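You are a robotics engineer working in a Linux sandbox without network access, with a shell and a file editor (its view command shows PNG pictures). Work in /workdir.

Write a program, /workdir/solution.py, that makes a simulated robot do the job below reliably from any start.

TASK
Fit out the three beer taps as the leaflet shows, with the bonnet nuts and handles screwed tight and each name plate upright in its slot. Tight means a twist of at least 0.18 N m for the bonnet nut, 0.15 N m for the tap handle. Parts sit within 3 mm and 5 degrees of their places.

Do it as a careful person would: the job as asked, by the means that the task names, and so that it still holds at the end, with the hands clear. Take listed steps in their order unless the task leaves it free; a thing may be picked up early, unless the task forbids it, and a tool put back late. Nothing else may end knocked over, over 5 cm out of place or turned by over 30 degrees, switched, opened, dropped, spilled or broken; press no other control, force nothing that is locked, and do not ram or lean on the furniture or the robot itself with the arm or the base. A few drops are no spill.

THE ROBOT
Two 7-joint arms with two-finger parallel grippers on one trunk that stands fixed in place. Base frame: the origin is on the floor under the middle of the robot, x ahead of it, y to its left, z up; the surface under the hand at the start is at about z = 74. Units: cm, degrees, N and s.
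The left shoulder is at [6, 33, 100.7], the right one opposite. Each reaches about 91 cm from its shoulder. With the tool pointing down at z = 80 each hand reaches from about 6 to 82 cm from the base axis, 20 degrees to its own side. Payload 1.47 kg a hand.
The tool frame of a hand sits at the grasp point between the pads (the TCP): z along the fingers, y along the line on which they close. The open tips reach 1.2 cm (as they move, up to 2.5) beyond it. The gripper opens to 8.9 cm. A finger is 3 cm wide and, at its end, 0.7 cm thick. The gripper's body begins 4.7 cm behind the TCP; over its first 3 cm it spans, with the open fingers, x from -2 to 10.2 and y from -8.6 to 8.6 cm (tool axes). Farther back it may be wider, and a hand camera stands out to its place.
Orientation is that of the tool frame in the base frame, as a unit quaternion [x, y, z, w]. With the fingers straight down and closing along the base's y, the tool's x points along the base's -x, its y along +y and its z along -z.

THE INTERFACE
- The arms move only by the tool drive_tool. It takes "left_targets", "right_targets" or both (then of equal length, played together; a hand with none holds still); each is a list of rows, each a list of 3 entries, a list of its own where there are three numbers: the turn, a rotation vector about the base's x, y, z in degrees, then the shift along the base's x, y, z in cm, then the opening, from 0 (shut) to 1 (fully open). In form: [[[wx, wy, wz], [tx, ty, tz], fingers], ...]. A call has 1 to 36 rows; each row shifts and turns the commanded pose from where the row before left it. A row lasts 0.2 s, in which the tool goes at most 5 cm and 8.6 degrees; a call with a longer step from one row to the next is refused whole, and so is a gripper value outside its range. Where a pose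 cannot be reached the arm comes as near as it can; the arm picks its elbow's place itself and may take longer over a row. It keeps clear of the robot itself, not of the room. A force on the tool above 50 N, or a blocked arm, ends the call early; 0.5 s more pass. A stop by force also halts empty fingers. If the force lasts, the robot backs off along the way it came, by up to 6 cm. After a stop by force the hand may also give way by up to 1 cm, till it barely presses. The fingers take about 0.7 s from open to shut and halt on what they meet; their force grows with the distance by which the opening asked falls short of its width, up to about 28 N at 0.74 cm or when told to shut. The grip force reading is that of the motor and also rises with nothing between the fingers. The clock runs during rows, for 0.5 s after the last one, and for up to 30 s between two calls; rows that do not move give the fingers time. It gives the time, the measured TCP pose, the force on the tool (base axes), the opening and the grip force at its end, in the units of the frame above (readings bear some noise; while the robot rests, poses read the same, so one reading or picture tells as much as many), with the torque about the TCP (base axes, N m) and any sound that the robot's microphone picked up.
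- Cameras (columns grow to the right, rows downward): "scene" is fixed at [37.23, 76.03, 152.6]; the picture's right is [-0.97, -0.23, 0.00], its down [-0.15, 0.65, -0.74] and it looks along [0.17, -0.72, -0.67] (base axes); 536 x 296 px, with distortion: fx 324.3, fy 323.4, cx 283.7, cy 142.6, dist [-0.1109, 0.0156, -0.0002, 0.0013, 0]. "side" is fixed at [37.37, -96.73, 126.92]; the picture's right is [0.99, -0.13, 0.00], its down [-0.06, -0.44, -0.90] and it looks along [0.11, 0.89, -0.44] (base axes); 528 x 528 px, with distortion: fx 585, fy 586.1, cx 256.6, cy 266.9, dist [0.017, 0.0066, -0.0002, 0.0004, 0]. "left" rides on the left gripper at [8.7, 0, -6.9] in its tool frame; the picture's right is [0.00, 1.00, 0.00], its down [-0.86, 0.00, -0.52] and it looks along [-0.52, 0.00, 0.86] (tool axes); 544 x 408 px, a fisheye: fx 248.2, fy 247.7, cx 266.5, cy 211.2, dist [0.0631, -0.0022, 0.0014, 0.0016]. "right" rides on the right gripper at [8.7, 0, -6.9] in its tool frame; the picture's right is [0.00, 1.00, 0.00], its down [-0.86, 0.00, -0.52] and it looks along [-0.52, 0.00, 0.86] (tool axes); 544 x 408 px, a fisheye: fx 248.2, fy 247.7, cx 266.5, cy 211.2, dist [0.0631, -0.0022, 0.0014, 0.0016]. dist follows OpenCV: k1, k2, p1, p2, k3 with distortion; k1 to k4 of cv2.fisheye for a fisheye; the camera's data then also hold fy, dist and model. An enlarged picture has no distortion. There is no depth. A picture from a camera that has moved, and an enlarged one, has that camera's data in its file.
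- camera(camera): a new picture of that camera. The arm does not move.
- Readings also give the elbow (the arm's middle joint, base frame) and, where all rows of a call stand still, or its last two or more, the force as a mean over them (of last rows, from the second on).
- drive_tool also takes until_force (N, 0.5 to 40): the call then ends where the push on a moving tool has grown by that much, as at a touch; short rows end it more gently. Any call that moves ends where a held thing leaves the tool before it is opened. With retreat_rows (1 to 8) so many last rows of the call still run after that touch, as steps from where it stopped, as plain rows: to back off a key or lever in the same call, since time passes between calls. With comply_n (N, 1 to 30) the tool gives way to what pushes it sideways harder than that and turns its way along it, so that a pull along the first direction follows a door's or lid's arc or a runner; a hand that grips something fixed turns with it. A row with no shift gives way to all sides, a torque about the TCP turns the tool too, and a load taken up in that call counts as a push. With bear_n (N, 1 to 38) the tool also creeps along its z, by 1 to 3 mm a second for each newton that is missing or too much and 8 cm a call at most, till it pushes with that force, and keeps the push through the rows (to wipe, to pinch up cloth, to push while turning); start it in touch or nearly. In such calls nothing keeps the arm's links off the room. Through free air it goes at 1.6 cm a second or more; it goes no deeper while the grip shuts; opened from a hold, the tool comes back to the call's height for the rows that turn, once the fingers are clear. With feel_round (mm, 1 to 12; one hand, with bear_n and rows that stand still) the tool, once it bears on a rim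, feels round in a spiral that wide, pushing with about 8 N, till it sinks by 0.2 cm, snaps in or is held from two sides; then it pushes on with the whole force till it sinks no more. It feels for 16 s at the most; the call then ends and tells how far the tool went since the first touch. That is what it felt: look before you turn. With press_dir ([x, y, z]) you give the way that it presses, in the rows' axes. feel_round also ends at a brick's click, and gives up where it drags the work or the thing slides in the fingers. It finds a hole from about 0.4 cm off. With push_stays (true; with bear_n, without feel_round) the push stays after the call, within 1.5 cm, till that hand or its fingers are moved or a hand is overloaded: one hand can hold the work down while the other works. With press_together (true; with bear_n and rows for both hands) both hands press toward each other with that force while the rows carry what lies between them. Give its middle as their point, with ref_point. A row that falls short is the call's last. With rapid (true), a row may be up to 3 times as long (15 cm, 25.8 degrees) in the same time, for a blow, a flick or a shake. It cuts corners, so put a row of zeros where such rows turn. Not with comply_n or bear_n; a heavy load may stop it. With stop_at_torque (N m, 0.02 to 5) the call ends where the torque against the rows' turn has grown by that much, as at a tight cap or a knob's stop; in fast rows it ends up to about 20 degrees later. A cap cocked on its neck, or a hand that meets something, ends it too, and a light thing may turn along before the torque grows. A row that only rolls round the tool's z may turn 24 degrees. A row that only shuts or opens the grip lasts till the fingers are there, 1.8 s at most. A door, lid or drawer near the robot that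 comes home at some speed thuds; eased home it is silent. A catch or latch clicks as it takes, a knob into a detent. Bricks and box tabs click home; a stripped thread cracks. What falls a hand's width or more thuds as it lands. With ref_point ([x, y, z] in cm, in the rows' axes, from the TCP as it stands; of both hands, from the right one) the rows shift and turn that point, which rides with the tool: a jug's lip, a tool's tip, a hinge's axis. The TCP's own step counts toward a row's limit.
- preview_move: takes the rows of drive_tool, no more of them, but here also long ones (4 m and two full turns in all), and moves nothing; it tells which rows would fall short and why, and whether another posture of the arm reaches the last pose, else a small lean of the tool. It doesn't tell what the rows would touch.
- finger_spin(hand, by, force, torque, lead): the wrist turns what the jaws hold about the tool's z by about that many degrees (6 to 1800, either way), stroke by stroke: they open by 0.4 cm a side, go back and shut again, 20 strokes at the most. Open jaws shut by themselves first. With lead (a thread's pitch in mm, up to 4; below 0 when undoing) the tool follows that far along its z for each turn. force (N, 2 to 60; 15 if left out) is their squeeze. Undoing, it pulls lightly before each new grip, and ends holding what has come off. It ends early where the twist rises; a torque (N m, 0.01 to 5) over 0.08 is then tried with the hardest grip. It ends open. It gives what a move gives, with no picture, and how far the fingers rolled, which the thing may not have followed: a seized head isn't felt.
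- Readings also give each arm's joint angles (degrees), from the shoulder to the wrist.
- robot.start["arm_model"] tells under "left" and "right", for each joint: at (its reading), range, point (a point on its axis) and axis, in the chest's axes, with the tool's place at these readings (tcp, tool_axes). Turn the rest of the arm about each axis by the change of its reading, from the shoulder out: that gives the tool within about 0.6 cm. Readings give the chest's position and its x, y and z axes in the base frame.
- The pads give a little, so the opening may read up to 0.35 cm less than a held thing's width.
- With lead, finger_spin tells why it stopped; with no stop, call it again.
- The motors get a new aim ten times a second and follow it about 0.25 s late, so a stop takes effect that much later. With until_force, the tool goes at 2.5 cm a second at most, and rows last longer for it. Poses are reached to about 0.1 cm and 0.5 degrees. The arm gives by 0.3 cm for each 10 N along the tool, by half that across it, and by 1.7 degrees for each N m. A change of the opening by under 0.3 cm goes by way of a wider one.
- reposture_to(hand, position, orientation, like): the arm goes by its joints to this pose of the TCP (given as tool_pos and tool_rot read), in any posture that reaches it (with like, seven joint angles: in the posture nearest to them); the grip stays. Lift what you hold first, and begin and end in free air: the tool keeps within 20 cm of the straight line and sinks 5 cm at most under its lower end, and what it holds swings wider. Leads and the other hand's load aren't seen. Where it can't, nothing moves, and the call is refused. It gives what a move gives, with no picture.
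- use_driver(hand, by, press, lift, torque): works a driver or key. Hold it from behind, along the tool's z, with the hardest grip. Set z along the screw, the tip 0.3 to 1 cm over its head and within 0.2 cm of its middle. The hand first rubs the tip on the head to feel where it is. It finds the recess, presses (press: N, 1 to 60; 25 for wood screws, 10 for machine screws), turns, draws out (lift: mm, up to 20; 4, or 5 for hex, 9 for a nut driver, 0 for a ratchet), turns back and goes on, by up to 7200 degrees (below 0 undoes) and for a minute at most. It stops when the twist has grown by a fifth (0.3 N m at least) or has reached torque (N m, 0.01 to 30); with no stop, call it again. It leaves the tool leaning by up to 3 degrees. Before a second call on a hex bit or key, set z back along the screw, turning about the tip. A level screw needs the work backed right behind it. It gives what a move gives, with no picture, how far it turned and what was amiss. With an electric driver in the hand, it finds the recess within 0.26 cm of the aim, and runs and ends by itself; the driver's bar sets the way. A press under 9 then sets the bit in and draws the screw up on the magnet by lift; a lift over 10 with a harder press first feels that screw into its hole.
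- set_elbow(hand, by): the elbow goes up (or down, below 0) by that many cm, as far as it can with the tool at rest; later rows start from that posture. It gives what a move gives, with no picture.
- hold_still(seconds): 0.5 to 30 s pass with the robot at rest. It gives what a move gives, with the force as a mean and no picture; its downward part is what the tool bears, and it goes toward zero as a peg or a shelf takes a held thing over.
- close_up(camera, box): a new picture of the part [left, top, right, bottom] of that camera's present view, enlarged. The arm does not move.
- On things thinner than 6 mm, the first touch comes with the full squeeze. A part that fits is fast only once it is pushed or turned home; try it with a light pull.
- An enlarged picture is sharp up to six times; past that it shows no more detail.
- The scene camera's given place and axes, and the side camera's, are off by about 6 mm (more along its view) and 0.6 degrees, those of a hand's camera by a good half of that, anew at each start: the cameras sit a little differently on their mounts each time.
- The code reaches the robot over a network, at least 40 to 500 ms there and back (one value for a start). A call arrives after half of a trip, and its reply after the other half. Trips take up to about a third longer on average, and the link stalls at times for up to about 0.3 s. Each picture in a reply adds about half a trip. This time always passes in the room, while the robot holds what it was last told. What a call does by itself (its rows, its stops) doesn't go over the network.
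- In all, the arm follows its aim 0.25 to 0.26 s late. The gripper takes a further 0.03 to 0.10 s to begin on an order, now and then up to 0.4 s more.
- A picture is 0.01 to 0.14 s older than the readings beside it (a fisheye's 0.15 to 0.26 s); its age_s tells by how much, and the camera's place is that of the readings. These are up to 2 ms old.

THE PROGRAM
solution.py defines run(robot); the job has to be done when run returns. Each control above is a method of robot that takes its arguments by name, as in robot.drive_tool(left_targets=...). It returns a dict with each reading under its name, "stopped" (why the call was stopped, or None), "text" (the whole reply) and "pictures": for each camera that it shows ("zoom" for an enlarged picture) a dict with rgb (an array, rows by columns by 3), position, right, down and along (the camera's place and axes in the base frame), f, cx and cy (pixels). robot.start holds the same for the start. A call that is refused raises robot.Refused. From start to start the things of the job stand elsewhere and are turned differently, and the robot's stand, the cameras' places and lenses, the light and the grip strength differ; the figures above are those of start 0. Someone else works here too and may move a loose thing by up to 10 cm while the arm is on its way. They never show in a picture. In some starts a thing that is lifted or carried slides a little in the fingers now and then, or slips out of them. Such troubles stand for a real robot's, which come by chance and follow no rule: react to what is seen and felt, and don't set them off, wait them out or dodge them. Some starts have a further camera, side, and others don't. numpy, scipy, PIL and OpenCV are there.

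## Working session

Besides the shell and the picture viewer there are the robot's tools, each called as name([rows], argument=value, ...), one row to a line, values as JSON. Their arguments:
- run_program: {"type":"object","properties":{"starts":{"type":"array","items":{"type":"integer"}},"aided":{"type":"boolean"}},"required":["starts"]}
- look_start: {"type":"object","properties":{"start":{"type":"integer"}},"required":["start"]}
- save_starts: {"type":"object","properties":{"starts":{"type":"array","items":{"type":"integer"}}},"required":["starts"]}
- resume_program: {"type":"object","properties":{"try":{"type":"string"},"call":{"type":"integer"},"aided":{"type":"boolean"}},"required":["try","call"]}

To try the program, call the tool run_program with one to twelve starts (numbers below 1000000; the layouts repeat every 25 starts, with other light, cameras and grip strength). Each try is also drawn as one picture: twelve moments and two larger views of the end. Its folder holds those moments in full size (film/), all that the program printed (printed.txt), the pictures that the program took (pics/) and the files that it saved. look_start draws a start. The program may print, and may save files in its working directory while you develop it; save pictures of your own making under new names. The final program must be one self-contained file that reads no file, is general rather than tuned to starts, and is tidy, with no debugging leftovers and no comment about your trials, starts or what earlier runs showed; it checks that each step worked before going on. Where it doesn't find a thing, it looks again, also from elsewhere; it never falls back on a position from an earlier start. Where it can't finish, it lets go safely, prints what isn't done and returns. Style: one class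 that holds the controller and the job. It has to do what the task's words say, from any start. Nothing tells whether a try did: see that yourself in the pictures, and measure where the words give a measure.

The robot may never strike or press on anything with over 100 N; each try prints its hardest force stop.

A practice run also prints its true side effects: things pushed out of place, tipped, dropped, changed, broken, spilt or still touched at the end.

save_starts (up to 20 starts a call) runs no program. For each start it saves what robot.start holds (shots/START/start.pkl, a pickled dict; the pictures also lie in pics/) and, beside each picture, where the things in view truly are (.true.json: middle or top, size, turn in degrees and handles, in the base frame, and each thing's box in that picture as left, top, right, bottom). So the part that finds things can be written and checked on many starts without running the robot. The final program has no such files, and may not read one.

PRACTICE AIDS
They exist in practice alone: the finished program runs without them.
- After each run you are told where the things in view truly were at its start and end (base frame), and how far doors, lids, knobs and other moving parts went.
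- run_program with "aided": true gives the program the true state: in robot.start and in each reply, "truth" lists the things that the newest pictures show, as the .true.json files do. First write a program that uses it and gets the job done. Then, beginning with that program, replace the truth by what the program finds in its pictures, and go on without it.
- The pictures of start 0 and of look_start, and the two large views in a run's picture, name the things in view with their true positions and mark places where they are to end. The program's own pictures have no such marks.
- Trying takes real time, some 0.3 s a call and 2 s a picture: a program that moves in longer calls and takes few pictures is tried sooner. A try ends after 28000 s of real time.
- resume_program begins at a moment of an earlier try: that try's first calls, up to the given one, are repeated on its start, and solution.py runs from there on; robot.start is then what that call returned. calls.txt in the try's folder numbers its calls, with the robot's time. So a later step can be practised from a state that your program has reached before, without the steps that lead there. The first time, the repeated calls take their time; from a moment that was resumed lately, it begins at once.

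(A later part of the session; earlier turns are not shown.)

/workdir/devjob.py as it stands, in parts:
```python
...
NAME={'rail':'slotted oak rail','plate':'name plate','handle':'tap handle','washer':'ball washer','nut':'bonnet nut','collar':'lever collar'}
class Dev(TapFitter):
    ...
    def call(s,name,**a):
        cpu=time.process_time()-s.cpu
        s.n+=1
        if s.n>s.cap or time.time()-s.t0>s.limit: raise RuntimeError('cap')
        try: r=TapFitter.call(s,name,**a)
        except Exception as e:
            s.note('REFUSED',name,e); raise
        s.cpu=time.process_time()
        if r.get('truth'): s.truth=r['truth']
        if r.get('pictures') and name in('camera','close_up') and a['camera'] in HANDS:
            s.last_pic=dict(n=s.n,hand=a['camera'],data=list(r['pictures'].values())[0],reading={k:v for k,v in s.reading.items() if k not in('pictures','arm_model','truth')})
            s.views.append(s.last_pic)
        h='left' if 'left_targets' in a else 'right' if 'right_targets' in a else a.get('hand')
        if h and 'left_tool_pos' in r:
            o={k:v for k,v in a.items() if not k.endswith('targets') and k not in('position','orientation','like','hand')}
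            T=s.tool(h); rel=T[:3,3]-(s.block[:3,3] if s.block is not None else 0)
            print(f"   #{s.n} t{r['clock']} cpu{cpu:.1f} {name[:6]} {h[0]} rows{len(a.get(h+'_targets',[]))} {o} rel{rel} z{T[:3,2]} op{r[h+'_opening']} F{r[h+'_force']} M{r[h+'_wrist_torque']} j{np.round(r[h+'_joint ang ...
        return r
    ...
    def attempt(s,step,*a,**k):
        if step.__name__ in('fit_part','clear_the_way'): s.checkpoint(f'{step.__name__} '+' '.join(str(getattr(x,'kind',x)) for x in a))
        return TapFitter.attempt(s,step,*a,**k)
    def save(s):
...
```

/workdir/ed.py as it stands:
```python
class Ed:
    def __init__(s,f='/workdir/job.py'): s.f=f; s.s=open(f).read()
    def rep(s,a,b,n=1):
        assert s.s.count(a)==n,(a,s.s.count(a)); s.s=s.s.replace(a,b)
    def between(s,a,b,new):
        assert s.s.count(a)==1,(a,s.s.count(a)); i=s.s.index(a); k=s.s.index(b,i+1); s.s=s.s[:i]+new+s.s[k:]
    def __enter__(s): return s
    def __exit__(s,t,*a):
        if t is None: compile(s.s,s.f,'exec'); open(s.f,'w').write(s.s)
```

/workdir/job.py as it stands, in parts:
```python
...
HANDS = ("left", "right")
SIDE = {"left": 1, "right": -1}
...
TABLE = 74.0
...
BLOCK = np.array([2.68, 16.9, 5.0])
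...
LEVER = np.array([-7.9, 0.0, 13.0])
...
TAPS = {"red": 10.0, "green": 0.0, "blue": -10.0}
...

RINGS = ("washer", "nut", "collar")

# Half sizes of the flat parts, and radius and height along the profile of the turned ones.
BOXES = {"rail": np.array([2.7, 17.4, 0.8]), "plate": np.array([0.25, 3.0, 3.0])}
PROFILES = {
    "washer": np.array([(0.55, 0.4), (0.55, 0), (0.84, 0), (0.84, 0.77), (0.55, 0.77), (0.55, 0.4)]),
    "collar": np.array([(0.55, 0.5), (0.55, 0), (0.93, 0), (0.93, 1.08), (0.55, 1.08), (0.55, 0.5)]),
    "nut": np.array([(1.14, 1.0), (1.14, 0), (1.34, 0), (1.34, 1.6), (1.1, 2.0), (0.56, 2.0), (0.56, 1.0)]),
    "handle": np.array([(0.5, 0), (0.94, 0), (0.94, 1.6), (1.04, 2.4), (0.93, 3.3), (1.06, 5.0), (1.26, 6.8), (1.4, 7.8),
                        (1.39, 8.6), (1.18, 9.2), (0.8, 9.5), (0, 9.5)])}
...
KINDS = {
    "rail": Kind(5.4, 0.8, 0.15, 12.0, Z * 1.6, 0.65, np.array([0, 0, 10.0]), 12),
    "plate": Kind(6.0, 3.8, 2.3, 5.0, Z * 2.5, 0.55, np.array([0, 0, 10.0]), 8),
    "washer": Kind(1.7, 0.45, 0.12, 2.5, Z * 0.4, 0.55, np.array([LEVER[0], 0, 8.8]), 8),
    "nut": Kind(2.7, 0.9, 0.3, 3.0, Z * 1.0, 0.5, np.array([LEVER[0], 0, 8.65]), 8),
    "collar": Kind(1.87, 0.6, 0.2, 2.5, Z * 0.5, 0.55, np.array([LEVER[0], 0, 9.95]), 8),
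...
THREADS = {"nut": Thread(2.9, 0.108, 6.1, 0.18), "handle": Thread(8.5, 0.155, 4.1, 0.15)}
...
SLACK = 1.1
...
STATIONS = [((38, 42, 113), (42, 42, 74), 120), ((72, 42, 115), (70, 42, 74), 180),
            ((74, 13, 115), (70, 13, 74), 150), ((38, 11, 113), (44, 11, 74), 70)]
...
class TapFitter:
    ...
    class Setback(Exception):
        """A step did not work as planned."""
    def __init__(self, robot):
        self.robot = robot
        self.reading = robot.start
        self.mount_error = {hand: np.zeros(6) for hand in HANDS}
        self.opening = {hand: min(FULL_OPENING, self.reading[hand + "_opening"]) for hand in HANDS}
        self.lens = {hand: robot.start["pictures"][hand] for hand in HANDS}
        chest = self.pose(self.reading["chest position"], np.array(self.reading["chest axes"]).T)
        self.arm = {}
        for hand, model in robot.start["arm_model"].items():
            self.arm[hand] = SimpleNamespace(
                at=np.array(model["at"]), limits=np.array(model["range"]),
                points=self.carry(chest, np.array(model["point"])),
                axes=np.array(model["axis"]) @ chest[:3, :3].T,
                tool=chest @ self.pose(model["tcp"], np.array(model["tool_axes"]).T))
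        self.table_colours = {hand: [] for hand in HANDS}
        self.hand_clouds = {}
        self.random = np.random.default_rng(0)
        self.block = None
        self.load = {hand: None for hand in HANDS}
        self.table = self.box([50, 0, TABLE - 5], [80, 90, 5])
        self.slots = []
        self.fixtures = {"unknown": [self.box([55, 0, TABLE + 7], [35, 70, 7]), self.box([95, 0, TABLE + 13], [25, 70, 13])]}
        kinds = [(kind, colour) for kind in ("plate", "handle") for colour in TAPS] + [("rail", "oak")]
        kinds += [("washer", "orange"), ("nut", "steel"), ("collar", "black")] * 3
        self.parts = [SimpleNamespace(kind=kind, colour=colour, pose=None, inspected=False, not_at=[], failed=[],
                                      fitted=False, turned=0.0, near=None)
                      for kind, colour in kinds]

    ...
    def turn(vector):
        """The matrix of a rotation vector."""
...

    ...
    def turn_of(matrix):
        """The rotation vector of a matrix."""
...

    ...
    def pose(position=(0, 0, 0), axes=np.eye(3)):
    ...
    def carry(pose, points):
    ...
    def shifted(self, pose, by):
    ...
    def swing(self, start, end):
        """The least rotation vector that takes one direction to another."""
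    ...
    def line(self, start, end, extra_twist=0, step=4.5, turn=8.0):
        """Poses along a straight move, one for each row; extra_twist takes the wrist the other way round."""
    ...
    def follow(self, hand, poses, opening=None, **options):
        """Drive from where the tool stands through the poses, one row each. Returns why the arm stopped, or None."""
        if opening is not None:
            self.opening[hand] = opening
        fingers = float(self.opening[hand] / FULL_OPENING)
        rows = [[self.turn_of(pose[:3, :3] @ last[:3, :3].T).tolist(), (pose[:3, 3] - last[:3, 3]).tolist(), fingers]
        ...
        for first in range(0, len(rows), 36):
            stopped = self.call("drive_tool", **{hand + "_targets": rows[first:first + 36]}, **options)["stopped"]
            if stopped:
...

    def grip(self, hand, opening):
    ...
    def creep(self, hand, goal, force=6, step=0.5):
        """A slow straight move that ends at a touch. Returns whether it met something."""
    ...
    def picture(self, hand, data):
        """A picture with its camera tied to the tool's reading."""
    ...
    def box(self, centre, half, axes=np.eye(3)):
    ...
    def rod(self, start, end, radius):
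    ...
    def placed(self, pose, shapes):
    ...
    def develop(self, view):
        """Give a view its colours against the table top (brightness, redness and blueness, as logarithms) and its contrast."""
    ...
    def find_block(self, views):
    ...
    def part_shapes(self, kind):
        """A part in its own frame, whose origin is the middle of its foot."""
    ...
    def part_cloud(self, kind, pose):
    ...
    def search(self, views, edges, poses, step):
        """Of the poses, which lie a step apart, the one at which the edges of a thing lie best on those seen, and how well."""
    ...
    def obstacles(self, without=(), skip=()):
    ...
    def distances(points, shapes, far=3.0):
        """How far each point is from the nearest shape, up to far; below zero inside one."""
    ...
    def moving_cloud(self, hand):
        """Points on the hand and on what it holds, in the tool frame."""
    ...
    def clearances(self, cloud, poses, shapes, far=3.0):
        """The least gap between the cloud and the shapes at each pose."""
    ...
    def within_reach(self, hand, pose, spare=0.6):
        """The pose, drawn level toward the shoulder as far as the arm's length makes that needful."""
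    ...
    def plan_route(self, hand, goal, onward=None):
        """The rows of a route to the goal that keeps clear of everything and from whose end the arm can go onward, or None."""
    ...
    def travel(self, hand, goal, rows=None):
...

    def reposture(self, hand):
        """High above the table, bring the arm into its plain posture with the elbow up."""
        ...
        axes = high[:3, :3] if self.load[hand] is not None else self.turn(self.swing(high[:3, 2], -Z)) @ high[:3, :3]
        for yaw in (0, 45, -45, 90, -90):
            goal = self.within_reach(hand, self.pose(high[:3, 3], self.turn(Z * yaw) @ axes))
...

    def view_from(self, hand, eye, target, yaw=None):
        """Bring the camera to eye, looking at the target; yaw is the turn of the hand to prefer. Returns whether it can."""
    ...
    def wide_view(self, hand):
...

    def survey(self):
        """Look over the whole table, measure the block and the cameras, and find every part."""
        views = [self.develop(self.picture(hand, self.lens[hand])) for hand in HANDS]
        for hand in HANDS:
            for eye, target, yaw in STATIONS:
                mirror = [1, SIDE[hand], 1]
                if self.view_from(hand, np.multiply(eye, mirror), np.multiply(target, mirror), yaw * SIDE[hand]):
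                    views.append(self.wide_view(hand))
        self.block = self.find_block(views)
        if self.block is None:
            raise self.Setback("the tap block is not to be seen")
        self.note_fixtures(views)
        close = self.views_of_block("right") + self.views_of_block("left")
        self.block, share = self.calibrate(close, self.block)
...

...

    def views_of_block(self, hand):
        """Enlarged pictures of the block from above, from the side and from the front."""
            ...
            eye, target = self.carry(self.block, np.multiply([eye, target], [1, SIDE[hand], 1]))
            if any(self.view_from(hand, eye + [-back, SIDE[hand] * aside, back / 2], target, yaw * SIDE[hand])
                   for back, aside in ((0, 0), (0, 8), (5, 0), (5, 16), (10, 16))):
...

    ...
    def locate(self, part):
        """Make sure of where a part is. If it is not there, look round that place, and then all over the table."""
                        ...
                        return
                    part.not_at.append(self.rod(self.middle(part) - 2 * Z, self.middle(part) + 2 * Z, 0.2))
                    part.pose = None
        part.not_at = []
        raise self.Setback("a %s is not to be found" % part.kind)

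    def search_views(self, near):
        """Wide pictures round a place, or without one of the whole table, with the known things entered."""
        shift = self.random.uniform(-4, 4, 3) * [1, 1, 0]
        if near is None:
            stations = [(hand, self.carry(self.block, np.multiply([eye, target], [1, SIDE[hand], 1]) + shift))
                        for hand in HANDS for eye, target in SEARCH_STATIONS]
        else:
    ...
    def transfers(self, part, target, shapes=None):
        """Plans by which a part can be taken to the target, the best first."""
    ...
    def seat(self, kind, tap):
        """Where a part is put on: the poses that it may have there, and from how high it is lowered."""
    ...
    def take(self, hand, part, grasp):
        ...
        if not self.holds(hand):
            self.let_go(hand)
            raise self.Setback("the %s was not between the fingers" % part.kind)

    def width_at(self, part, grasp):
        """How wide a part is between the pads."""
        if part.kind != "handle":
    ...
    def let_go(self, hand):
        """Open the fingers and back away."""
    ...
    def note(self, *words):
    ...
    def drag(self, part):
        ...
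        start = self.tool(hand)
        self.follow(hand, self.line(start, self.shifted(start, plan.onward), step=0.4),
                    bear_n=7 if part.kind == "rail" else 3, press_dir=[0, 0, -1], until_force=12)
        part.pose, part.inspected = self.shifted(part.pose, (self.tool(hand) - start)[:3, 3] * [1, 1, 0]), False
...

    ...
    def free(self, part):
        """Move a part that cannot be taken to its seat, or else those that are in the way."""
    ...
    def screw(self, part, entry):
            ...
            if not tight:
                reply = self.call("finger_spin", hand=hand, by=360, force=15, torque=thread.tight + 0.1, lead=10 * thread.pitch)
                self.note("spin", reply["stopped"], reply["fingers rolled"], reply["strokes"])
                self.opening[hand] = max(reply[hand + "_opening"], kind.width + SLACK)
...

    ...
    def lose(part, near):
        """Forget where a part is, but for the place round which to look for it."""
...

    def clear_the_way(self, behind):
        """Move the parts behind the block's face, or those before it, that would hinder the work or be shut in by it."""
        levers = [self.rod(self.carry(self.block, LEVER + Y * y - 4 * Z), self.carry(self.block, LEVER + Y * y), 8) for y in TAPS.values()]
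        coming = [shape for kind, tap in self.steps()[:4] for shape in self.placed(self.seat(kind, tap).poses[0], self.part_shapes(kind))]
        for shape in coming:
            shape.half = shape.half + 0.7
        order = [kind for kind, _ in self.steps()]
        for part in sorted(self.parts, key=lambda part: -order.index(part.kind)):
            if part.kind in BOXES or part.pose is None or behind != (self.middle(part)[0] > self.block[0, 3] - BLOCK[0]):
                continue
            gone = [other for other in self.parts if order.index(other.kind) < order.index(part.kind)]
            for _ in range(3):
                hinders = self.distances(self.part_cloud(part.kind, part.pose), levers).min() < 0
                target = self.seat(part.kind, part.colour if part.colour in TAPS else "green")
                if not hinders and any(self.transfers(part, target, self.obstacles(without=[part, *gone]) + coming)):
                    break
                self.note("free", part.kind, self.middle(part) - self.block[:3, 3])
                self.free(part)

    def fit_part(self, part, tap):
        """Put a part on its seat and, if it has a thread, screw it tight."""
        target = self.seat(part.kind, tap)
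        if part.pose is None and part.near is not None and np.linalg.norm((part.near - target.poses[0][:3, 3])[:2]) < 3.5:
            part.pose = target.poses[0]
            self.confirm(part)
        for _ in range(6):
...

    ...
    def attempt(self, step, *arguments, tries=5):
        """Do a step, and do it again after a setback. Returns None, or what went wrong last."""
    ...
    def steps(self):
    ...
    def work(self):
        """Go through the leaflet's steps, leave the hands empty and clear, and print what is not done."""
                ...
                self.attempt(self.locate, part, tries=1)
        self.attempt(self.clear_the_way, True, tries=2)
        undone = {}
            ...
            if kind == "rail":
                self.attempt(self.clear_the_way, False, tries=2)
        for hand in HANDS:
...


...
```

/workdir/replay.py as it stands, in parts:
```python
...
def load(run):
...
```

```bash
cd /workdir; python - <<'EOF'
from ed import Ed
with Ed() as e:
    e.between('''    def reposture(self, hand):''','''        for yaw in (0, 45, -45, 90, -90):''','''    def rise(self, hand):
        """Take a hand high above the table; where no route is found, straight up as far as the arm follows."""
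        tool = self.tool(hand)
        for height, most in itertools.product((108, 104, 101), (46, 56)):
            high = self.within_reach(hand, self.pose([min(tool[0, 3], most), tool[1, 3], max(tool[2, 3], height)], tool[:3, :3]))
            rows = self.plan_route(hand, high)
            if rows:
                self.travel(hand, high, rows)
                return
        high = self.within_reach(hand, self.shifted(tool, Z * max(0, 104 - tool[2, 3])))
        if self.clearances(self.moving_cloud(hand), self.line(tool, high, step=1.0), self.obstacles()).min() > 0.3:
            self.creep(hand, high, force=10)

    def reposture(self, hand):
        """High above the table, bring the arm into its plain posture with the elbow up."""
        self.rise(hand)
        high = self.tool(hand)
        if high[2, 3] < 99:
            return
        axes = high[:3, :3] if self.load[hand] is not None else self.turn(self.swing(high[:3, 2], -Z)) @ high[:3, :3]
''')
    e.rep("for yaw in (0, 45, -45, 90, -90):","for yaw in (0, 45, -45, 90, -90, 135, -135, 180):")
EOF
(timeout 280 python t31.py nut 2 7 8; timeout 250 python t31.py plate 3 0 4) & (timeout 200 python t31.py nut 2 9 10; timeout 300 python t31.py handle 1 0 6) ; wait
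```

```text
OK   13 nut 2 7 [8. 8. 1.] [-0. -0.] 13s sim 120 free nut [7.89 7.66 1.  ] | take l lean 45 | down l st 1 [-14. -18.] drop 0.4 | R | take r lean 15 | on lean 75
OK   7 nut 2 9 [-17.  -2.   1.] [-0.  0.] 13s sim 97 free nut [-16.53  -1.83   1.  ] | R | take r lean 45 | down r st 1 [-23.   0.] drop 0.4 | R | take r lean 15 | on lean 75
OK   0 handle 1 0 [-17. -33.   1.] [1.  0.1] 1s sim 28 take r lean 0 | on lean 87
OK   7 handle 1 1 [ 10. -27.   1.] [ 0.9 -0.3] 1s sim 33 take r lean 0 | on lean 87
OK   0 plate 3 0 [-17. -33.   3.] [-0.  0.] 5s sim 75 free plate [-17.21 -32.75   3.  ] | take l lean 45 | down l st 1 [-23.  -6.] drop 1.3 | take r lean 15 | on lean 75
OK   10 handle 1 2 [-16.  10.   1.] [0.8 0.5] 2s sim 86 free handle [-16.06   9.78   1.39] | take l lean 0 | down l st 1 [-23.   9.] drop 0.0 | R | take r lean 0 | on lean 86
OK   14 handle 1 3 [-19.   9.   1.] [-0.9 -0.5] 1s sim 34 take l lean 0 | on lean 86
OK   2 handle 1 4 [-8. 19.  1.] [0.9 0.5] 2s sim 68 free handle [-7.55 18.69  1.39] | R | take l lean 0 | down l st 1 [-23.  -6.] drop 0.0 | take l lean 0 | on lean 86
OK   1 handle 1 5 [-26. -14.   1.] [-0.8  0.5] 1s sim 32 take r lean 0 | on lean 86
OK   7 plate 3 1 [ 10. -27.   3.] [0. 0.] 17s sim 150 free plate [ 10.02 -27.07   3.  ] | take r lean 0 | down r st 2 [-14. -24.] drop 0.0 | free plate [-14. -24.   3.] | take l lean 45 | R | down l st 1 [-20. -24.] drop 1.3 | take l lean 15 | on lean 75
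OK   10 plate 3 2 [-16.  10.   3.] [-0.  0.] 17s sim 90 free plate [-16.06   9.78   3.  ] | take r lean 45 | down r st 1 [-23.   9.] drop 1.3 | take l lean 15 | on lean 75
OK   14 plate 3 3 [-19.   9.   3.] [ 0. -0.] 15s sim 98 free plate [-18.53   9.07   3.  ] | take l lean 0 | down l st 2 [-26. -15.] drop 0.0 | free plate [-26. -15.   3.] | take l lean 45 | down l st 1 [-23. -12.] drop 1.3 | take l lean 15 | on lean 75
```

```bash
cd /workdir; python - <<'EOF'
from ed import Ed
with Ed() as e:
    e.between('''    def clear_the_way(self, behind):''','''    def fit_part(self''','''    def clear_the_way(self, behind):
        """Look after the turned parts behind the block's face, or those before it, the last needed first."""
        for part in sorted(self.parts, key=lambda part: -ORDER.index(part.kind)):
            if part.kind in PROFILES and part.pose is not None and behind == (self.middle(part)[0] > self.block[0, 3] - BLOCK[0]):
                self.attempt(self.keep_clear, part, tries=3)

    def keep_clear(self, part):
        """Move a part that would hinder the work at the levers, or be shut in by the rail and the plates."""
        levers = [self.rod(self.carry(self.block, LEVER + Y * y - 4 * Z), self.carry(self.block, LEVER + Y * y), 8) for y in TAPS.values()]
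        coming = [shape for kind, tap in self.steps() if kind in BOXES
                  for shape in self.placed(self.seat(kind, tap).poses[0], self.part_shapes(kind))]
        for shape in coming:
            shape.half = shape.half + 0.7
        gone = [other for other in self.parts if ORDER.index(other.kind) < ORDER.index(part.kind)]
        target = self.seat(part.kind, part.colour if part.colour in TAPS else "green")
        for _ in range(3):
            if part.pose is None:
                self.locate(part)
            hinders = self.distances(self.part_cloud(part.kind, part.pose), levers).min() < 0
            if not hinders and any(self.transfers(part, target, self.obstacles(without=[part, *gone]) + coming)):
                return
            self.note("free", part.kind, self.middle(part) - self.block[:3, 3])
            self.free(part)

''')
    e.rep('''RINGS = ("washer", "nut", "collar")
''','''RINGS = ("washer", "nut", "collar")
ORDER = ("rail", "plate", *RINGS, "handle")
''')
    e.rep('''self.attempt(self.clear_the_way, True, tries=2)''','''self.clear_the_way(behind=True)''')
    e.rep('''self.attempt(self.clear_the_way, False, tries=2)''','''self.clear_the_way(behind=False)''')
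    e.between('''    def survey(self):''','''        self.block = self.find_block(views)''','''    def survey(self):
        """Look over the whole table, measure the block and the cameras, and find every part; each time from other places."""
        again = self.reading is not self.robot.start
        self.mount_error = {hand: np.zeros(6) for hand in HANDS}
        self.fixtures = {"unknown": [self.box([55, 0, TABLE + 7], [35, 70, 7]), self.box([95, 0, TABLE + 13], [25, 70, 13])]}
        views = [self.develop(self.picture(hand, self.lens[hand])) for hand in HANDS if not again]
        shift = self.random.uniform(-4, 4, 3) * [1, 1, 0.5] * again
        for hand in HANDS:
            for eye, target, yaw in STATIONS:
                if self.view_from(hand, *np.multiply([eye, target], [1, SIDE[hand], 1]) + shift, yaw * SIDE[hand]):
                    views.append(self.wide_view(hand))
''')
    e.rep('''self.views_of_block("right") + self.views_of_block("left")''','''self.views_of_block("right", shift) + self.views_of_block("left", shift)''')
    e.rep('''def views_of_block(self, hand):''','''def views_of_block(self, hand, shift):''')
    e.rep('''eye + [-back, SIDE[hand] * aside, back / 2], target''','''eye + shift + [-back, SIDE[hand] * aside, back / 2], target''')
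    e.rep('''        self.slots = []
        self.fixtures = {"unknown": [self.box([55, 0, TABLE + 7], [35, 70, 7]), self.box([95, 0, TABLE + 13], [25, 70, 13])]}
''','''        self.slots = []
        self.fixtures = {}
''')
    e.rep('''            self.let_go(hand)
            raise self.Setback("the %s was not between the fingers" % part.kind)''','''            self.let_go(hand)
            if len(part.failed) > 2:
                self.rule_out(part)
            self.locate(part)
            raise self.Setback("the %s was not between the fingers" % part.kind)''')
    e.rep('''                    part.not_at.append(self.rod(self.middle(part) - 2 * Z, self.middle(part) + 2 * Z, 0.2))
                    part.pose = None
        part.not_at = []
        raise self.Setback("a %s is not to be found" % part.kind)
''','''                    part.not_at.append(self.rod(self.middle(part) - 2 * Z, self.middle(part) + 2 * Z, 0.2))
                    part.pose = None
        part.not_at = []
        raise self.Setback("a %s is not to be found" % part.kind)

    def rule_out(self, part):
        """What was taken for a part is something else: forget the part's pose, and pass over that place in the search."""
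        middle = self.middle(part)
        part.not_at.append(self.rod(middle - 2 * Z, middle + 2 * Z, 0.2))
        self.lose(part, middle if part.near is None else part.near)
''')
    e.rep('''                    part.not_at.append(self.rod(self.middle(part) - 2 * Z, self.middle(part) + 2 * Z, 0.2))
                    part.pose = None
''','''                    self.rule_out(part)
''')
    e.rep('''bear_n=7 if part.kind == "rail" else 3, press_dir''','''bear_n=7 if part.kind == "rail" else 4, press_dir''')
    e.rep('''self.shifted(start, plan.onward), step=0.4),''','''self.shifted(start, plan.onward), step=0.3),''')
EOF
grep -n "part.near" job.py; grep -h -A8 -E "touch" runs/024_start*/log.txt | cut -c1-260 | head -90
```

```text
590:            flat = self.framed(part.colour, 0.5, 2.6, 2.6, 0.7, 1.0, 1.0 if part.near is None else 1.6)
593:            return [(upright, np.arange(-15, 16, 5) if part.near is None else np.arange(-90, 90, 6), np.eye(4)),
601:        looks = {"steel": 0.5, "busy": 0.6} if part.kind == "nut" and part.near is not None else {part.colour: 1.0}
1190:        for near, least in ((part.near, 0.45), (None, 0.33), (None, 0.22)):
1208:        self.lose(part, middle if part.near is None else part.near)
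1416:        if part.kind == "plate" and part.near is None:
1805:        part.pose, part.near, part.inspected, part.failed, part.turned = None, near, False, [], 0.0
1851:        if part.pose is None and part.near is not None and np.linalg.norm((part.near - target.poses[0][:3, 3])[:2]) < 3.5:
   #66 t165.2 cpu0.0 drive_ r rows4 {'bear_n': 12, 'feel_round': 3, 'press_dir': [0, 0, -1]} rel[-0.01  0.01 12.35] z[ 0.01  0.01 -1.  ] op5.38 F[0.6, 0.8, -2.7] M[-0.01, -0.03, -0.02] j[ -6  38  31  87 -21  60 120] stopped in row 4 (right hand): it sank and b
#66 t165.2 put rail [-0.07 -0.02 -0.16]
   #67 t166.4 cpu0.0 drive_ r rows1 {} rel[ 0.    0.01 12.36] z[ 0.01  0.01 -1.  ] op6.56 F[1.1, 0.0, 0.0] M[0.01, 0.0, 0.03] j[ -6  38  31  87 -21  60 120]  []
   #68 t167.9 cpu0.0 drive_ r rows4 {} rel[-0.16  0.03 17.43] z[ 0.01  0.01 -1.  ] op6.56 F[0.3, 0.8, 0.0] M[0.04, 0.0, -0.01] j[ -6  34  32  84 -18  67 119]  []
#69 t167.9 seen rail  0.68 moved [-0.12 -0.07 -0.05] [ 0.21  0.41 -0.05] true [ 0.07 -0.02  0.05]
#69 t167.9 ===== clear_the_way False
#69 t167.9 ===== fit_part plate green
   #70 t183.3 cpu10.8 drive_ r rows17 {} rel[ -7.81 -27.05  11.87] z[-0.  0. -1.] op7.15 F[0.8, 0.0, -0.2] M[-0.01, 0.01, 0.02] j[-49  22  44 115 -19  51   5]  []
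#71 t183.3 seen plate  0.98 moved [ 0.33 -0.1  -0.03] [-0.    0.02  0.58] true [0.02 0.11 0.03]
--
   #127 t286.9 cpu0.0 drive_ r rows4 {'bear_n': 8, 'feel_round': 3, 'press_dir': [0, 0, -1]} rel[-7.97 10.09 11.44] z[ 0.05 -0.01 -1.  ] op1.66 F[1.2, -0.3, 0.6] M[0.0, -0.03, 0.0] j[ -4  34  42  99 -29  56  49] stopped in row 4 (right hand): it sank and bears
#127 t286.9 put washer [-0.18 -0.01 -0.2 ]
   #128 t288.0 cpu0.0 drive_ r rows1 {} rel[-7.97 10.08 11.43] z[ 0.04 -0.01 -1.  ] op2.79 F[-0.5, 0.5, 0.2] M[0.02, -0.01, 0.04] j[ -4  34  42  99 -29  56  49]  []
   #129 t289.6 cpu0.0 drive_ r rows4 {} rel[-7.95 10.12 16.45] z[ 0.05 -0.01 -1.  ] op2.79 F[0.4, -0.2, 0.6] M[0.0, -0.02, 0.0] j[ -5  30  43  96 -25  62  47]  []
#130 t289.6 seen washer  1.00 moved [ 0.01 -0.05  0.04] [ 0.18  0.51 -0.  ] true [-0.    0.12 -0.03]
#130 t289.6 ===== fit_part washer green
   #131 t298.9 cpu2.0 drive_ r rows31 {} rel[-15.37   9.94   9.58] z[ 0.26  0.   -0.97] op2.79 F[0.4, -0.1, -0.5] M[-0.02, -0.01, -0.01] j[ -29   36   70  123  -62   48 -101]  []
#132 t298.9 seen washer  1.00 moved [-0.12 -0.13  0.  ] [-0. -0.  0.] true [-0.03 -0.06  0.01]
   #133 t301.2 cpu0.1 drive_ r rows5 {'until_force': 6} rel[-14.69   9.69   7.47] z[ 0.26  0.   -0.97] op2.79 F[-1.1, -0.5, -0.3] M[-0.01, 0.02, 0.02] j[ -26   38   66  122  -66   46 -100]  []
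--
   #143 t323.2 cpu0.0 drive_ r rows4 {'bear_n': 8, 'feel_round': 3, 'press_dir': [0, 0, -1]} rel[-8.63 -0.04 11.89] z[ 0.22 -0.   -0.97] op1.6 F[0.1, -0.5, 1.5] M[-0.01, -0.01, 0.01] j[ -44   37   72  119  -57   50 -120] stopped in row 4 (right hand): it sank 
#143 t323.2 put washer [ 0.32  0.   -0.19]
   #144 t324.4 cpu0.0 drive_ r rows1 {} rel[-8.63 -0.03 11.88] z[ 0.23 -0.   -0.97] op2.74 F[-0.1, 0.5, -0.3] M[-0.01, 0.0, 0.0] j[ -44   37   72  119  -57   50 -120]  []
   #145 t326.0 cpu0.0 drive_ r rows4 {} rel[-9.76  0.06 16.77] z[ 0.23 -0.   -0.97] op2.74 F[-0.8, -0.2, 0.4] M[-0.03, 0.04, 0.02] j[ -51   33   82  120  -50   53 -123]  []
#146 t326.0 seen washer  1.00 moved [0.01 0.05 0.08] [-0.06 -0.5  -0.  ] true [ 0.05 -0.07 -0.07]
#146 t326.0 ===== fit_part washer blue
   #147 t330.2 cpu1.7 drive_ r rows7 {} rel[-18.59   0.15  33.97] z[ 0.23 -0.   -0.97] op2.74 F[0.2, 0.0, -0.1] M[0.01, -0.02, 0.0] j[ -77   36  124  116  -40   80 -124]  []
   #148 t333.7 cpu0.0 repost r rows0 {} rel[-18.7    0.09  34.01] z[ 0. -0. -1.] op2.74 F[-0.7, 1.3, 0.0] M[0.0, -0.02, -0.02] j[  24   -7    2  106    0   81 -154]  []
   #149 t341.7 cpu0.1 drive_ r rows36 {} rel[-15.39  -3.09  11.97] z[ 0.16  0.16 -0.97] op2.74 F[0.2, 1.2, 0.2] M[0.01, -0.01, 0.0] j[  6   1  12 139  12  28 112]  []
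--
   #175 t397.9 cpu0.0 drive_ r rows4 {'bear_n': 8, 'feel_round': 3, 'press_dir': [0, 0, -1]} rel[-7.87 10.02 11.55] z[ 0.   -0.02 -1.  ] op2.67 F[0.3, -0.2, 1.6] M[0.04, -0.01, 0.01] j[ 20  29  12  97  -8  55 155] stopped in row 4 (right hand): it sank and bea
#175 t397.9 put nut [0.02 0.03 0.05]
   #176 t399.1 cpu0.0 drive_ r rows1 {} rel[-7.87 10.02 11.55] z[ 0.   -0.02 -1.  ] op3.77 F[-0.3, 0.0, -0.3] M[0.0, -0.02, 0.01] j[ 20  29  12  97  -8  55 155]  []
   #177 t400.6 cpu0.0 drive_ r rows4 {} rel[-7.83 10.02 16.43] z[ 0.   -0.02 -1.  ] op3.77 F[-0.3, 0.2, 0.4] M[0.0, 0.02, 0.0] j[ 20  26  12  93  -7  62 154]  []
#178 t400.6 seen nut  0.85 moved [-0.05  0.05  0.05] [ 0.05 -0.27 -0.  ] true [ 0.06 -0.07 -0.  ]
   #179 t402.4 cpu0.1 drive_ r rows3 {} rel[-7.79 10.09 15.58] z[-0.01  0.   -1.  ] op3.77 F[-0.5, -0.4, 0.5] M[-0.02, 0.02, -0.03] j[ 20  26  12  94  -6  60 153]  []
   #180 t406.0 cpu0.0 drive_ r rows14 {} rel[-7.84 10.2  15.72] z[-0. -0. -1.] op3.77 F[0.2, -0.5, -0.1] M[0.01, -0.02, -0.04] j[ -18   45   65   92  -42   71 -140]  []
   #181 t408.5 cpu0.0 drive_ r rows9 {'until_force': 6} rel[-7.93  9.91 11.54] z[-0. -0. -1.] op3.77 F[0.2, 1.0, 0.4] M[-0.02, -0.02, -0.04] j[ -18   48   63   94  -46   67 -138]  []
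   #182 t410.0 cpu0.0 drive_ r rows1 {} rel[-7.96  9.98 11.51] z[-0. -0. -1.] op2.68 F[-2.5, -1.4, 1.9] M[0.01, 0.05, 0.0] j[ -18   48   63   94  -46   67 -138]  []
--
   #227 t526.3 cpu0.0 drive_ r rows4 {'bear_n': 8, 'feel_round': 3, 'press_dir': [0, 0, -1]} rel[-7.86 -0.03 11.51] z[ 0.01  0.   -1.  ] op2.65 F[-0.3, -0.8, 0.3] M[-0.07, 0.1, 0.04] j[-16  26  41 109 -22  52 -55] stopped in row 4 (right hand): it sank and bea
#227 t526.3 put nut [ 0.04 -0.01 -0.05]
   #228 t527.5 cpu0.0 drive_ r rows1 {} rel[-7.87 -0.03 11.51] z[ 0.01  0.   -1.  ] op3.76 F[-0.3, 0.0, 0.1] M[-0.02, 0.01, -0.02] j[-16  26  41 109 -22  52 -55]  []
   #229 t529.0 cpu0.0 drive_ r rows4 {} rel[-7.82 -0.09 16.54] z[ 0.01  0.   -1.  ] op3.76 F[-0.1, 0.4, 0.6] M[-0.01, -0.01, 0.0] j[-18  22  43 106 -18  58 -58]  []
#230 t529.0 seen nut  0.85 moved [ 0.11 -0.06  0.02] [-0.15  0.23 -0.  ] true [-0.06  0.04  0.03]
   #231 t531.0 cpu0.1 drive_ r rows4 {} rel[-7.85  0.15 15.52] z[ 0.  0. -1.] op3.76 F[0.4, -0.3, -0.1] M[0.04, 0.0, -0.04] j[-19  24  44 106 -19  58 -66]  []
   #232 t532.9 cpu0.0 drive_ r rows5 {} rel[-7.92  0.01 15.47] z[ 0.  0. -1.] op3.76 F[-0.2, -0.3, 0.4] M[0.02, 0.01, 0.03] j[ -32   32   62  105  -32   62 -153]  []
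   #233 t535.3 cpu0.0 drive_ r rows8 {'until_force': 6} rel[-8.03  0.08 11.64] z[ 0.   -0.01 -1.  ] op3.76 F[0.0, 0.0, 0.5] M[0.0, 0.04, 0.02] j[ -29   35   58  107  -35   58 -150]  []
   #234 t536.7 cpu0.0 drive_ r rows1 {} rel[-7.93  0.02 11.69] z[ 0.   -0.01 -1.  ] op2.74 F[0.9, -1.9, 3.0] M[-0.02, -0.03, -0.01] j[ -29   35   58  107  -35   58 -150]  []
--
   #348 t798.7 cpu0.0 drive_ l rows4 {'bear_n': 8, 'feel_round': 3, 'press_dir': [0, 0, -1]} rel[-7.98  0.14 12.78] z[ 0.01 -0.02 -1.  ] op1.79 F[0.5, -0.2, 1.0] M[0.0, -0.05, 0.01] j[ 24  56  37  57 -31  74 -20] stopped in row 4 (left hand): it sank and bears
#348 t798.7 put collar [-0.08  0.12  0.04]
   #349 t799.8 cpu0.0 drive_ l rows1 {} rel[-7.99  0.14 12.77] z[ 0.01 -0.02 -1.  ] op2.93 F[0.5, 0.6, 0.0] M[0.01, -0.02, 0.0] j[ 24  56  37  57 -31  74 -20]  []
   #350 t801.3 cpu0.0 drive_ l rows4 {} rel[-8.06  0.25 17.9 ] z[ 0.01 -0.02 -1.  ] op2.93 F[1.0, 1.1, 0.2] M[0.03, -0.01, -0.05] j[ 26  54  37  51 -30  81 -21]  []
#351 t801.3 seen collar  0.98 moved [-0.09 -0.07  0.13] [ 0.08 -0.04  0.  ] true [ 0.04  0.05 -0.12]
#351 t801.3 ===== fit_part collar blue
   #352 t807.3 cpu1.3 drive_ l rows18 {} rel[-30.72  66.15  31.92] z[ 0.  0. -1.] op2.93 F[0.0, -1.2, -0.3] M[0.01, -0.02, -0.01] j[ -36  -28    1  128    0   80 -125]  []
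   #353 t811.4 cpu0.0 drive_ r rows17 {} rel[-25.83  21.43   9.77] z[ 0.  0. -1.] op2.97 F[0.1, 0.4, -0.8] M[0.01, -0.01, -0.02] j[ 19  22  34 115 -17  47   3]  []
#354 t811.4 seen collar  0.98 moved [-0.04  0.06  0.  ] [-0.01  0.01 -0.  ] true [-0.11  0.05 -0.04]
--
   #424 t965.0 cpu0.0 drive_ r rows4 {'bear_n': 4, 'feel_round': 3, 'press_dir': [0, 0, -1]} rel[-7.83  0.05 19.97] z[-0.01 -0.   -1.  ] op2.73 F[0.2, 0.9, 0.8] M[-0.01, 0.05, 0.03] j[-22  22  49 102 -18  65 -27] stopped in row 4 (right hand): it sank and bear
#424 t965.0 put handle [ 0.06  0.   -0.1 ]
   #425 t966.1 cpu0.0 drive_ r rows1 {} rel[-7.83  0.05 19.96] z[-0.01 -0.   -1.  ] op3.9 F[-0.5, 0.2, 0.0] M[0.03, -0.03, 0.01] j[-22  22  49 102 -18  65 -27]  []
   #426 t967.6 cpu0.0 drive_ r rows4 {} rel[-7.88  0.05 25.04] z[-0. -0. -1.] op3.9 F[-0.3, 1.1, -0.5] M[0.01, 0.01, -0.02] j[-22  19  50  96 -15  72 -28]  []
#427 t967.6 seen handle  0.98 moved [ 0.06 -0.21 -0.23] [ 0.18 -0.16  0.  ] true [0.01 0.2  0.18]
   #428 t969.5 cpu0.1 drive_ r rows3 {} rel[-7.83  0.05 24.22] z[-0. -0. -1.] op3.9 F[-0.2, 0.8, 0.7] M[-0.04, 0.0, 0.0] j[-22  20  50  97 -16  71 -29]  []
   #429 t971.5 cpu0.0 drive_ r rows6 {} rel[-7.82  0.05 24.09] z[-0.01 -0.   -1.  ] op3.9 F[0.7, 0.1, -0.8] M[0.0, 0.05, 0.0] j[ -37   33   73   96  -32   77 -150]  []
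   #430 t973.9 cpu0.0 drive_ r rows8 {'until_force': 6} rel[-7.92  0.   20.27] z[-0.01 -0.   -1.  ] op3.9 F[0.7, -0.2, -0.1] M[-0.01, 0.03, -0.01] j[ -37   34   71  100  -34   72 -149]  []
   #431 t975.3 cpu0.0 drive_ r rows1 {} rel[-7.9   0.01 20.26] z[-0.01 -0.   -1.  ] op2.72 F[-1.2, -2.0, 1.0] M[-0.02, -0.06, 0.03] j[ -36   34   71  100  -34   72 -149]  []
--
   #177 t444.9 cpu0.0 drive_ l rows4 {'bear_n': 8, 'feel_round': 3, 'press_dir': [0, 0, -1]} rel[-7.81  9.91 11.5 ] z[ 0.  0. -1.] op1.69 F[-0.3, -1.0, 0.3] M[0.01, 0.0, -0.01] j[ 25  46  -1  69   1  65 159] stopped in row 4 (left hand): it sank and bears agai
#177 t444.9 put washer [ 0.05 -0.09  0.04]
   #178 t446.0 cpu0.0 drive_ l rows1 {} rel[-7.81  9.91 11.49] z[ 0.  0. -1.] op2.8 F[-0.8, 0.0, 0.3] M[0.03, 0.02, 0.01] j[ 25  46  -1  69   1  65 159]  []
   #179 t447.6 cpu0.0 drive_ l rows4 {} rel[-7.75  9.86 16.48] z[ 0.01 -0.   -1.  ] op2.8 F[-0.3, 0.2, 0.8] M[0.02, 0.0, 0.0] j[ 25  44  -2  64   1  72 158]  []
#180 t447.6 seen washer  0.97 moved [0.01 0.02 0.19] [ 0.28  0.15 -0.  ] true [-0.01 -0.   -0.17]
#180 t447.6 ===== fit_part washer green
   #181 t452.0 cpu1.6 drive_ l rows9 {} rel[-19.39  23.22   9.9 ] z[ 0.18 -0.18 -0.97] op2.8 F[-0.7, -0.1, 0.7] M[0.02, -0.01, 0.0] j[ 15  12  -1 130  17  27 135]  []
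#182 t452.0 seen washer  1.00 moved [-0.02  0.25  0.  ] [-0. -0.  0.] true [-0.06  0.08  0.01]
   #183 t454.4 cpu0.1 drive_ l rows6 {'until_force': 6} rel[-18.96  22.95   7.18] z[ 0.18 -0.19 -0.97] op2.8 F[-0.7, 0.8, -0.6] M[-0.01, -0.01, -0.03] j[ 14  16   0 129  20  23 132]  []
--
   #195 t478.6 cpu0.0 drive_ l rows4 {'bear_n': 8, 'feel_round': 3, 'press_dir': [0, 0, -1]} rel[-7.85 -0.1  11.75] z[ 0.19 -0.17 -0.97] op1.65 F[0.7, -0.8, -0.4] M[0.0, 0.0, 0.04] j[ 32  44  -2  76   6  46 161] stopped in row 4 (left hand): it sank and bears 
#195 t478.6 put washer [ 0.06 -0.12  0.01]
   #196 t479.8 cpu0.0 drive_ l rows1 {} rel[-7.84 -0.1  11.74] z[ 0.19 -0.17 -0.97] op2.83 F[0.3, 0.7, 0.8] M[-0.02, -0.02, -0.02] j[ 32  44  -2  76   6  45 161]  []
   #197 t481.3 cpu0.0 drive_ l rows4 {} rel[-7.75 -0.13 16.9 ] z[ 0.19 -0.17 -0.97] op2.83 F[0.2, 0.1, 0.0] M[0.02, 0.0, -0.03] j[ 33  41  -3  72   6  52 162]  []
#198 t481.3 seen washer  1.00 moved [-0.    0.01  0.14] [-0.16  0.01  0.  ] true [ 0.02 -0.1  -0.13]
#198 t481.3 ===== fit_part washer blue
   #199 t487.5 cpu1.8 drive_ l rows17 {} rel[-40.8   55.99  31.97] z[-0.  0. -1.] op2.83 F[-0.3, 0.5, 0.1] M[-0.02, -0.01, -0.04] j[  4 -33 -29 127 -15  82 102]  []
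   #200 t493.3 cpu0.0 drive_ r rows25 {} rel[-14.7   -0.09   9.68] z[ 0.26 -0.   -0.97] op2.84 F[0.6, 0.0, 0.3] M[-0.04, 0.02, -0.03] j[ 164  -43 -124  102  -58   51 -114]  []
#201 t493.3 seen washer  1.00 moved [-0.01  0.03  0.  ] [-0.   -0.01 -0.  ] true [-0.07 -0.    0.01]
--
```

```bash
cd /workdir; cat > dropjob.py <<'EOF'
from devjob import *
import devjob
class Dropper(Dev):
    cap=1700; limit=6000
    def plan_drops(s,counts):
        s.rng=np.random.default_rng(int(abs(s.robot.start['left_tool_pos'][0]*100))+1); s.todrop=dict(counts); s.dropped=[]
    def travel(s,hand,goal,rows=None):
        part=s.load[hand]
        if part is not None and rows and len(rows)>=5 and s.todrop.get(part.kind,0)>0 and not any(part is p for p in s.dropped) and goal[2,3]>86:
            s.todrop[part.kind]-=1; s.dropped.append(part)
            k=max(0,int(len(rows)*s.rng.uniform(.3,1.0))-2); first=max(0,k-20)
            if first: s.follow(hand,rows[:first])
            seq=[s.tool(hand)]+rows[first:k+4]+[rows[min(k+3,len(rows)-1)]]*2
            T=[[s.turn_of(b[:3,:3]@a[:3,:3].T).tolist(),(b-a)[:3,3].tolist(),0.0 if i<k-first else float((part.width+1.5)/8.88)] for i,(a,b) in enumerate(zip(seq,seq[1:]))]
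            s.call('drive_tool',**{hand+'_targets':T}); s.grip(hand,0); s.note('DROP',part.kind,s.tool(hand)[:3,3]-s.block[:3,3])
            raise s.Setback('dropped')
        Dev.travel(s,hand,goal,rows)
    def tested(s,hand,part):
        if getattr(s,'ntested',{}).get(part.kind): return
        s.ntested={**getattr(s,'ntested',{}),part.kind:1}
        def yaw():
            s.call('camera',camera='scene'); s.call('camera',camera=hand); c=s.tool(hand)[:2,3]
            return [(t['yaw'],t['centre'][2]) for t in s.truth if t['name']==NAME[part.kind] and np.linalg.norm(t['centre'][:2]-c)<1.5]
        a=yaw(); r=s.call('finger_spin',hand=hand,by=60,force=15,torque=THREADS[part.kind].tight+.02)
        s.opening[hand]=max(r[hand+'_opening'],KINDS[part.kind].width+SLACK)
        s.note('TESTED',part.kind,a,yaw(),r['stopped'],r['fingers rolled'])
def go(robot,counts,resume=None):
    j=Dropper(robot,resume); j.plan_drops(counts)
    try: j.work()
    except Exception as e:
        j.note(traceback.format_exc()); print('ERR',j.n,repr(e)[:200])
    j.save()
EOF
cat > solution.py <<'EOF'
import sys; sys.path.insert(0,'/workdir')
from dropjob import *
def run(robot): go(robot,{'nut':2,'plate':1})
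EOF
sed -i "s/if step.__name__ in('fit_part','clear_the_way')/if step.__name__ in('fit_part',)/" devjob.py
(timeout 560 python t16.py 10 12 3 7 > o1.txt 2>&1) & (timeout 560 python t16.py 24 13 16 22 > o2.txt 2>&1); wait; cut -c1-700 o1.txt o2.txt
```

```text
10 156s sim 722 free handle [ 2.75 18.7   4.7 ] | down handle [-26.   6.] | free handle [ 4.75 49.5   1.2 ] | down handle [-20.  30.] | free rail [-6.65  5.9   0.8 ] | drag False -> [-6.7  5.9] | withdraw False -> [-6.7  5.9] | blockers [('handle', ([-7., 30.,  2.])), ('nut', ([-17.,  -2.,   1.])), ('collar', ([-19.,  16.,   0.]))] | down handle [-23.  36.] | down nut [-26. -27.] | down collar [-26.  15.] | free rail [-6.65  5.9   0.8 ] | drag False -> [-6.7  5.9] | withdraw True -> [-17.8   1. ] | R | R | R
12 64s sim 482 free rail [-18.15   4.9    0.8 ] | R | drag True -> [-18.1   8.4] | R
3 68s sim 458 free collar [ 4.85 11.6   0.5 ] | down collar [-26.   6.] | R
7 54s sim 466 free handle [-8.95  6.6   4.7 ] | R | down handle [-26.   0.] | R | R
24 105s sim 508 free handle [-12.15  -4.4    4.7 ] | down handle [-26.   0.] | R | SETBACK no free way for the left arm | down washer [-20.   6.] | R | R
13 51s sim 461 R | R
16 57s sim 498 free collar [ 4.55 -3.    0.5 ] | down collar [-14. -18.] | R | R | R
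22 60s sim 475 free collar [-8.45  6.7   0.5 ] | R | drag True -> [-16.2   4.6]
```

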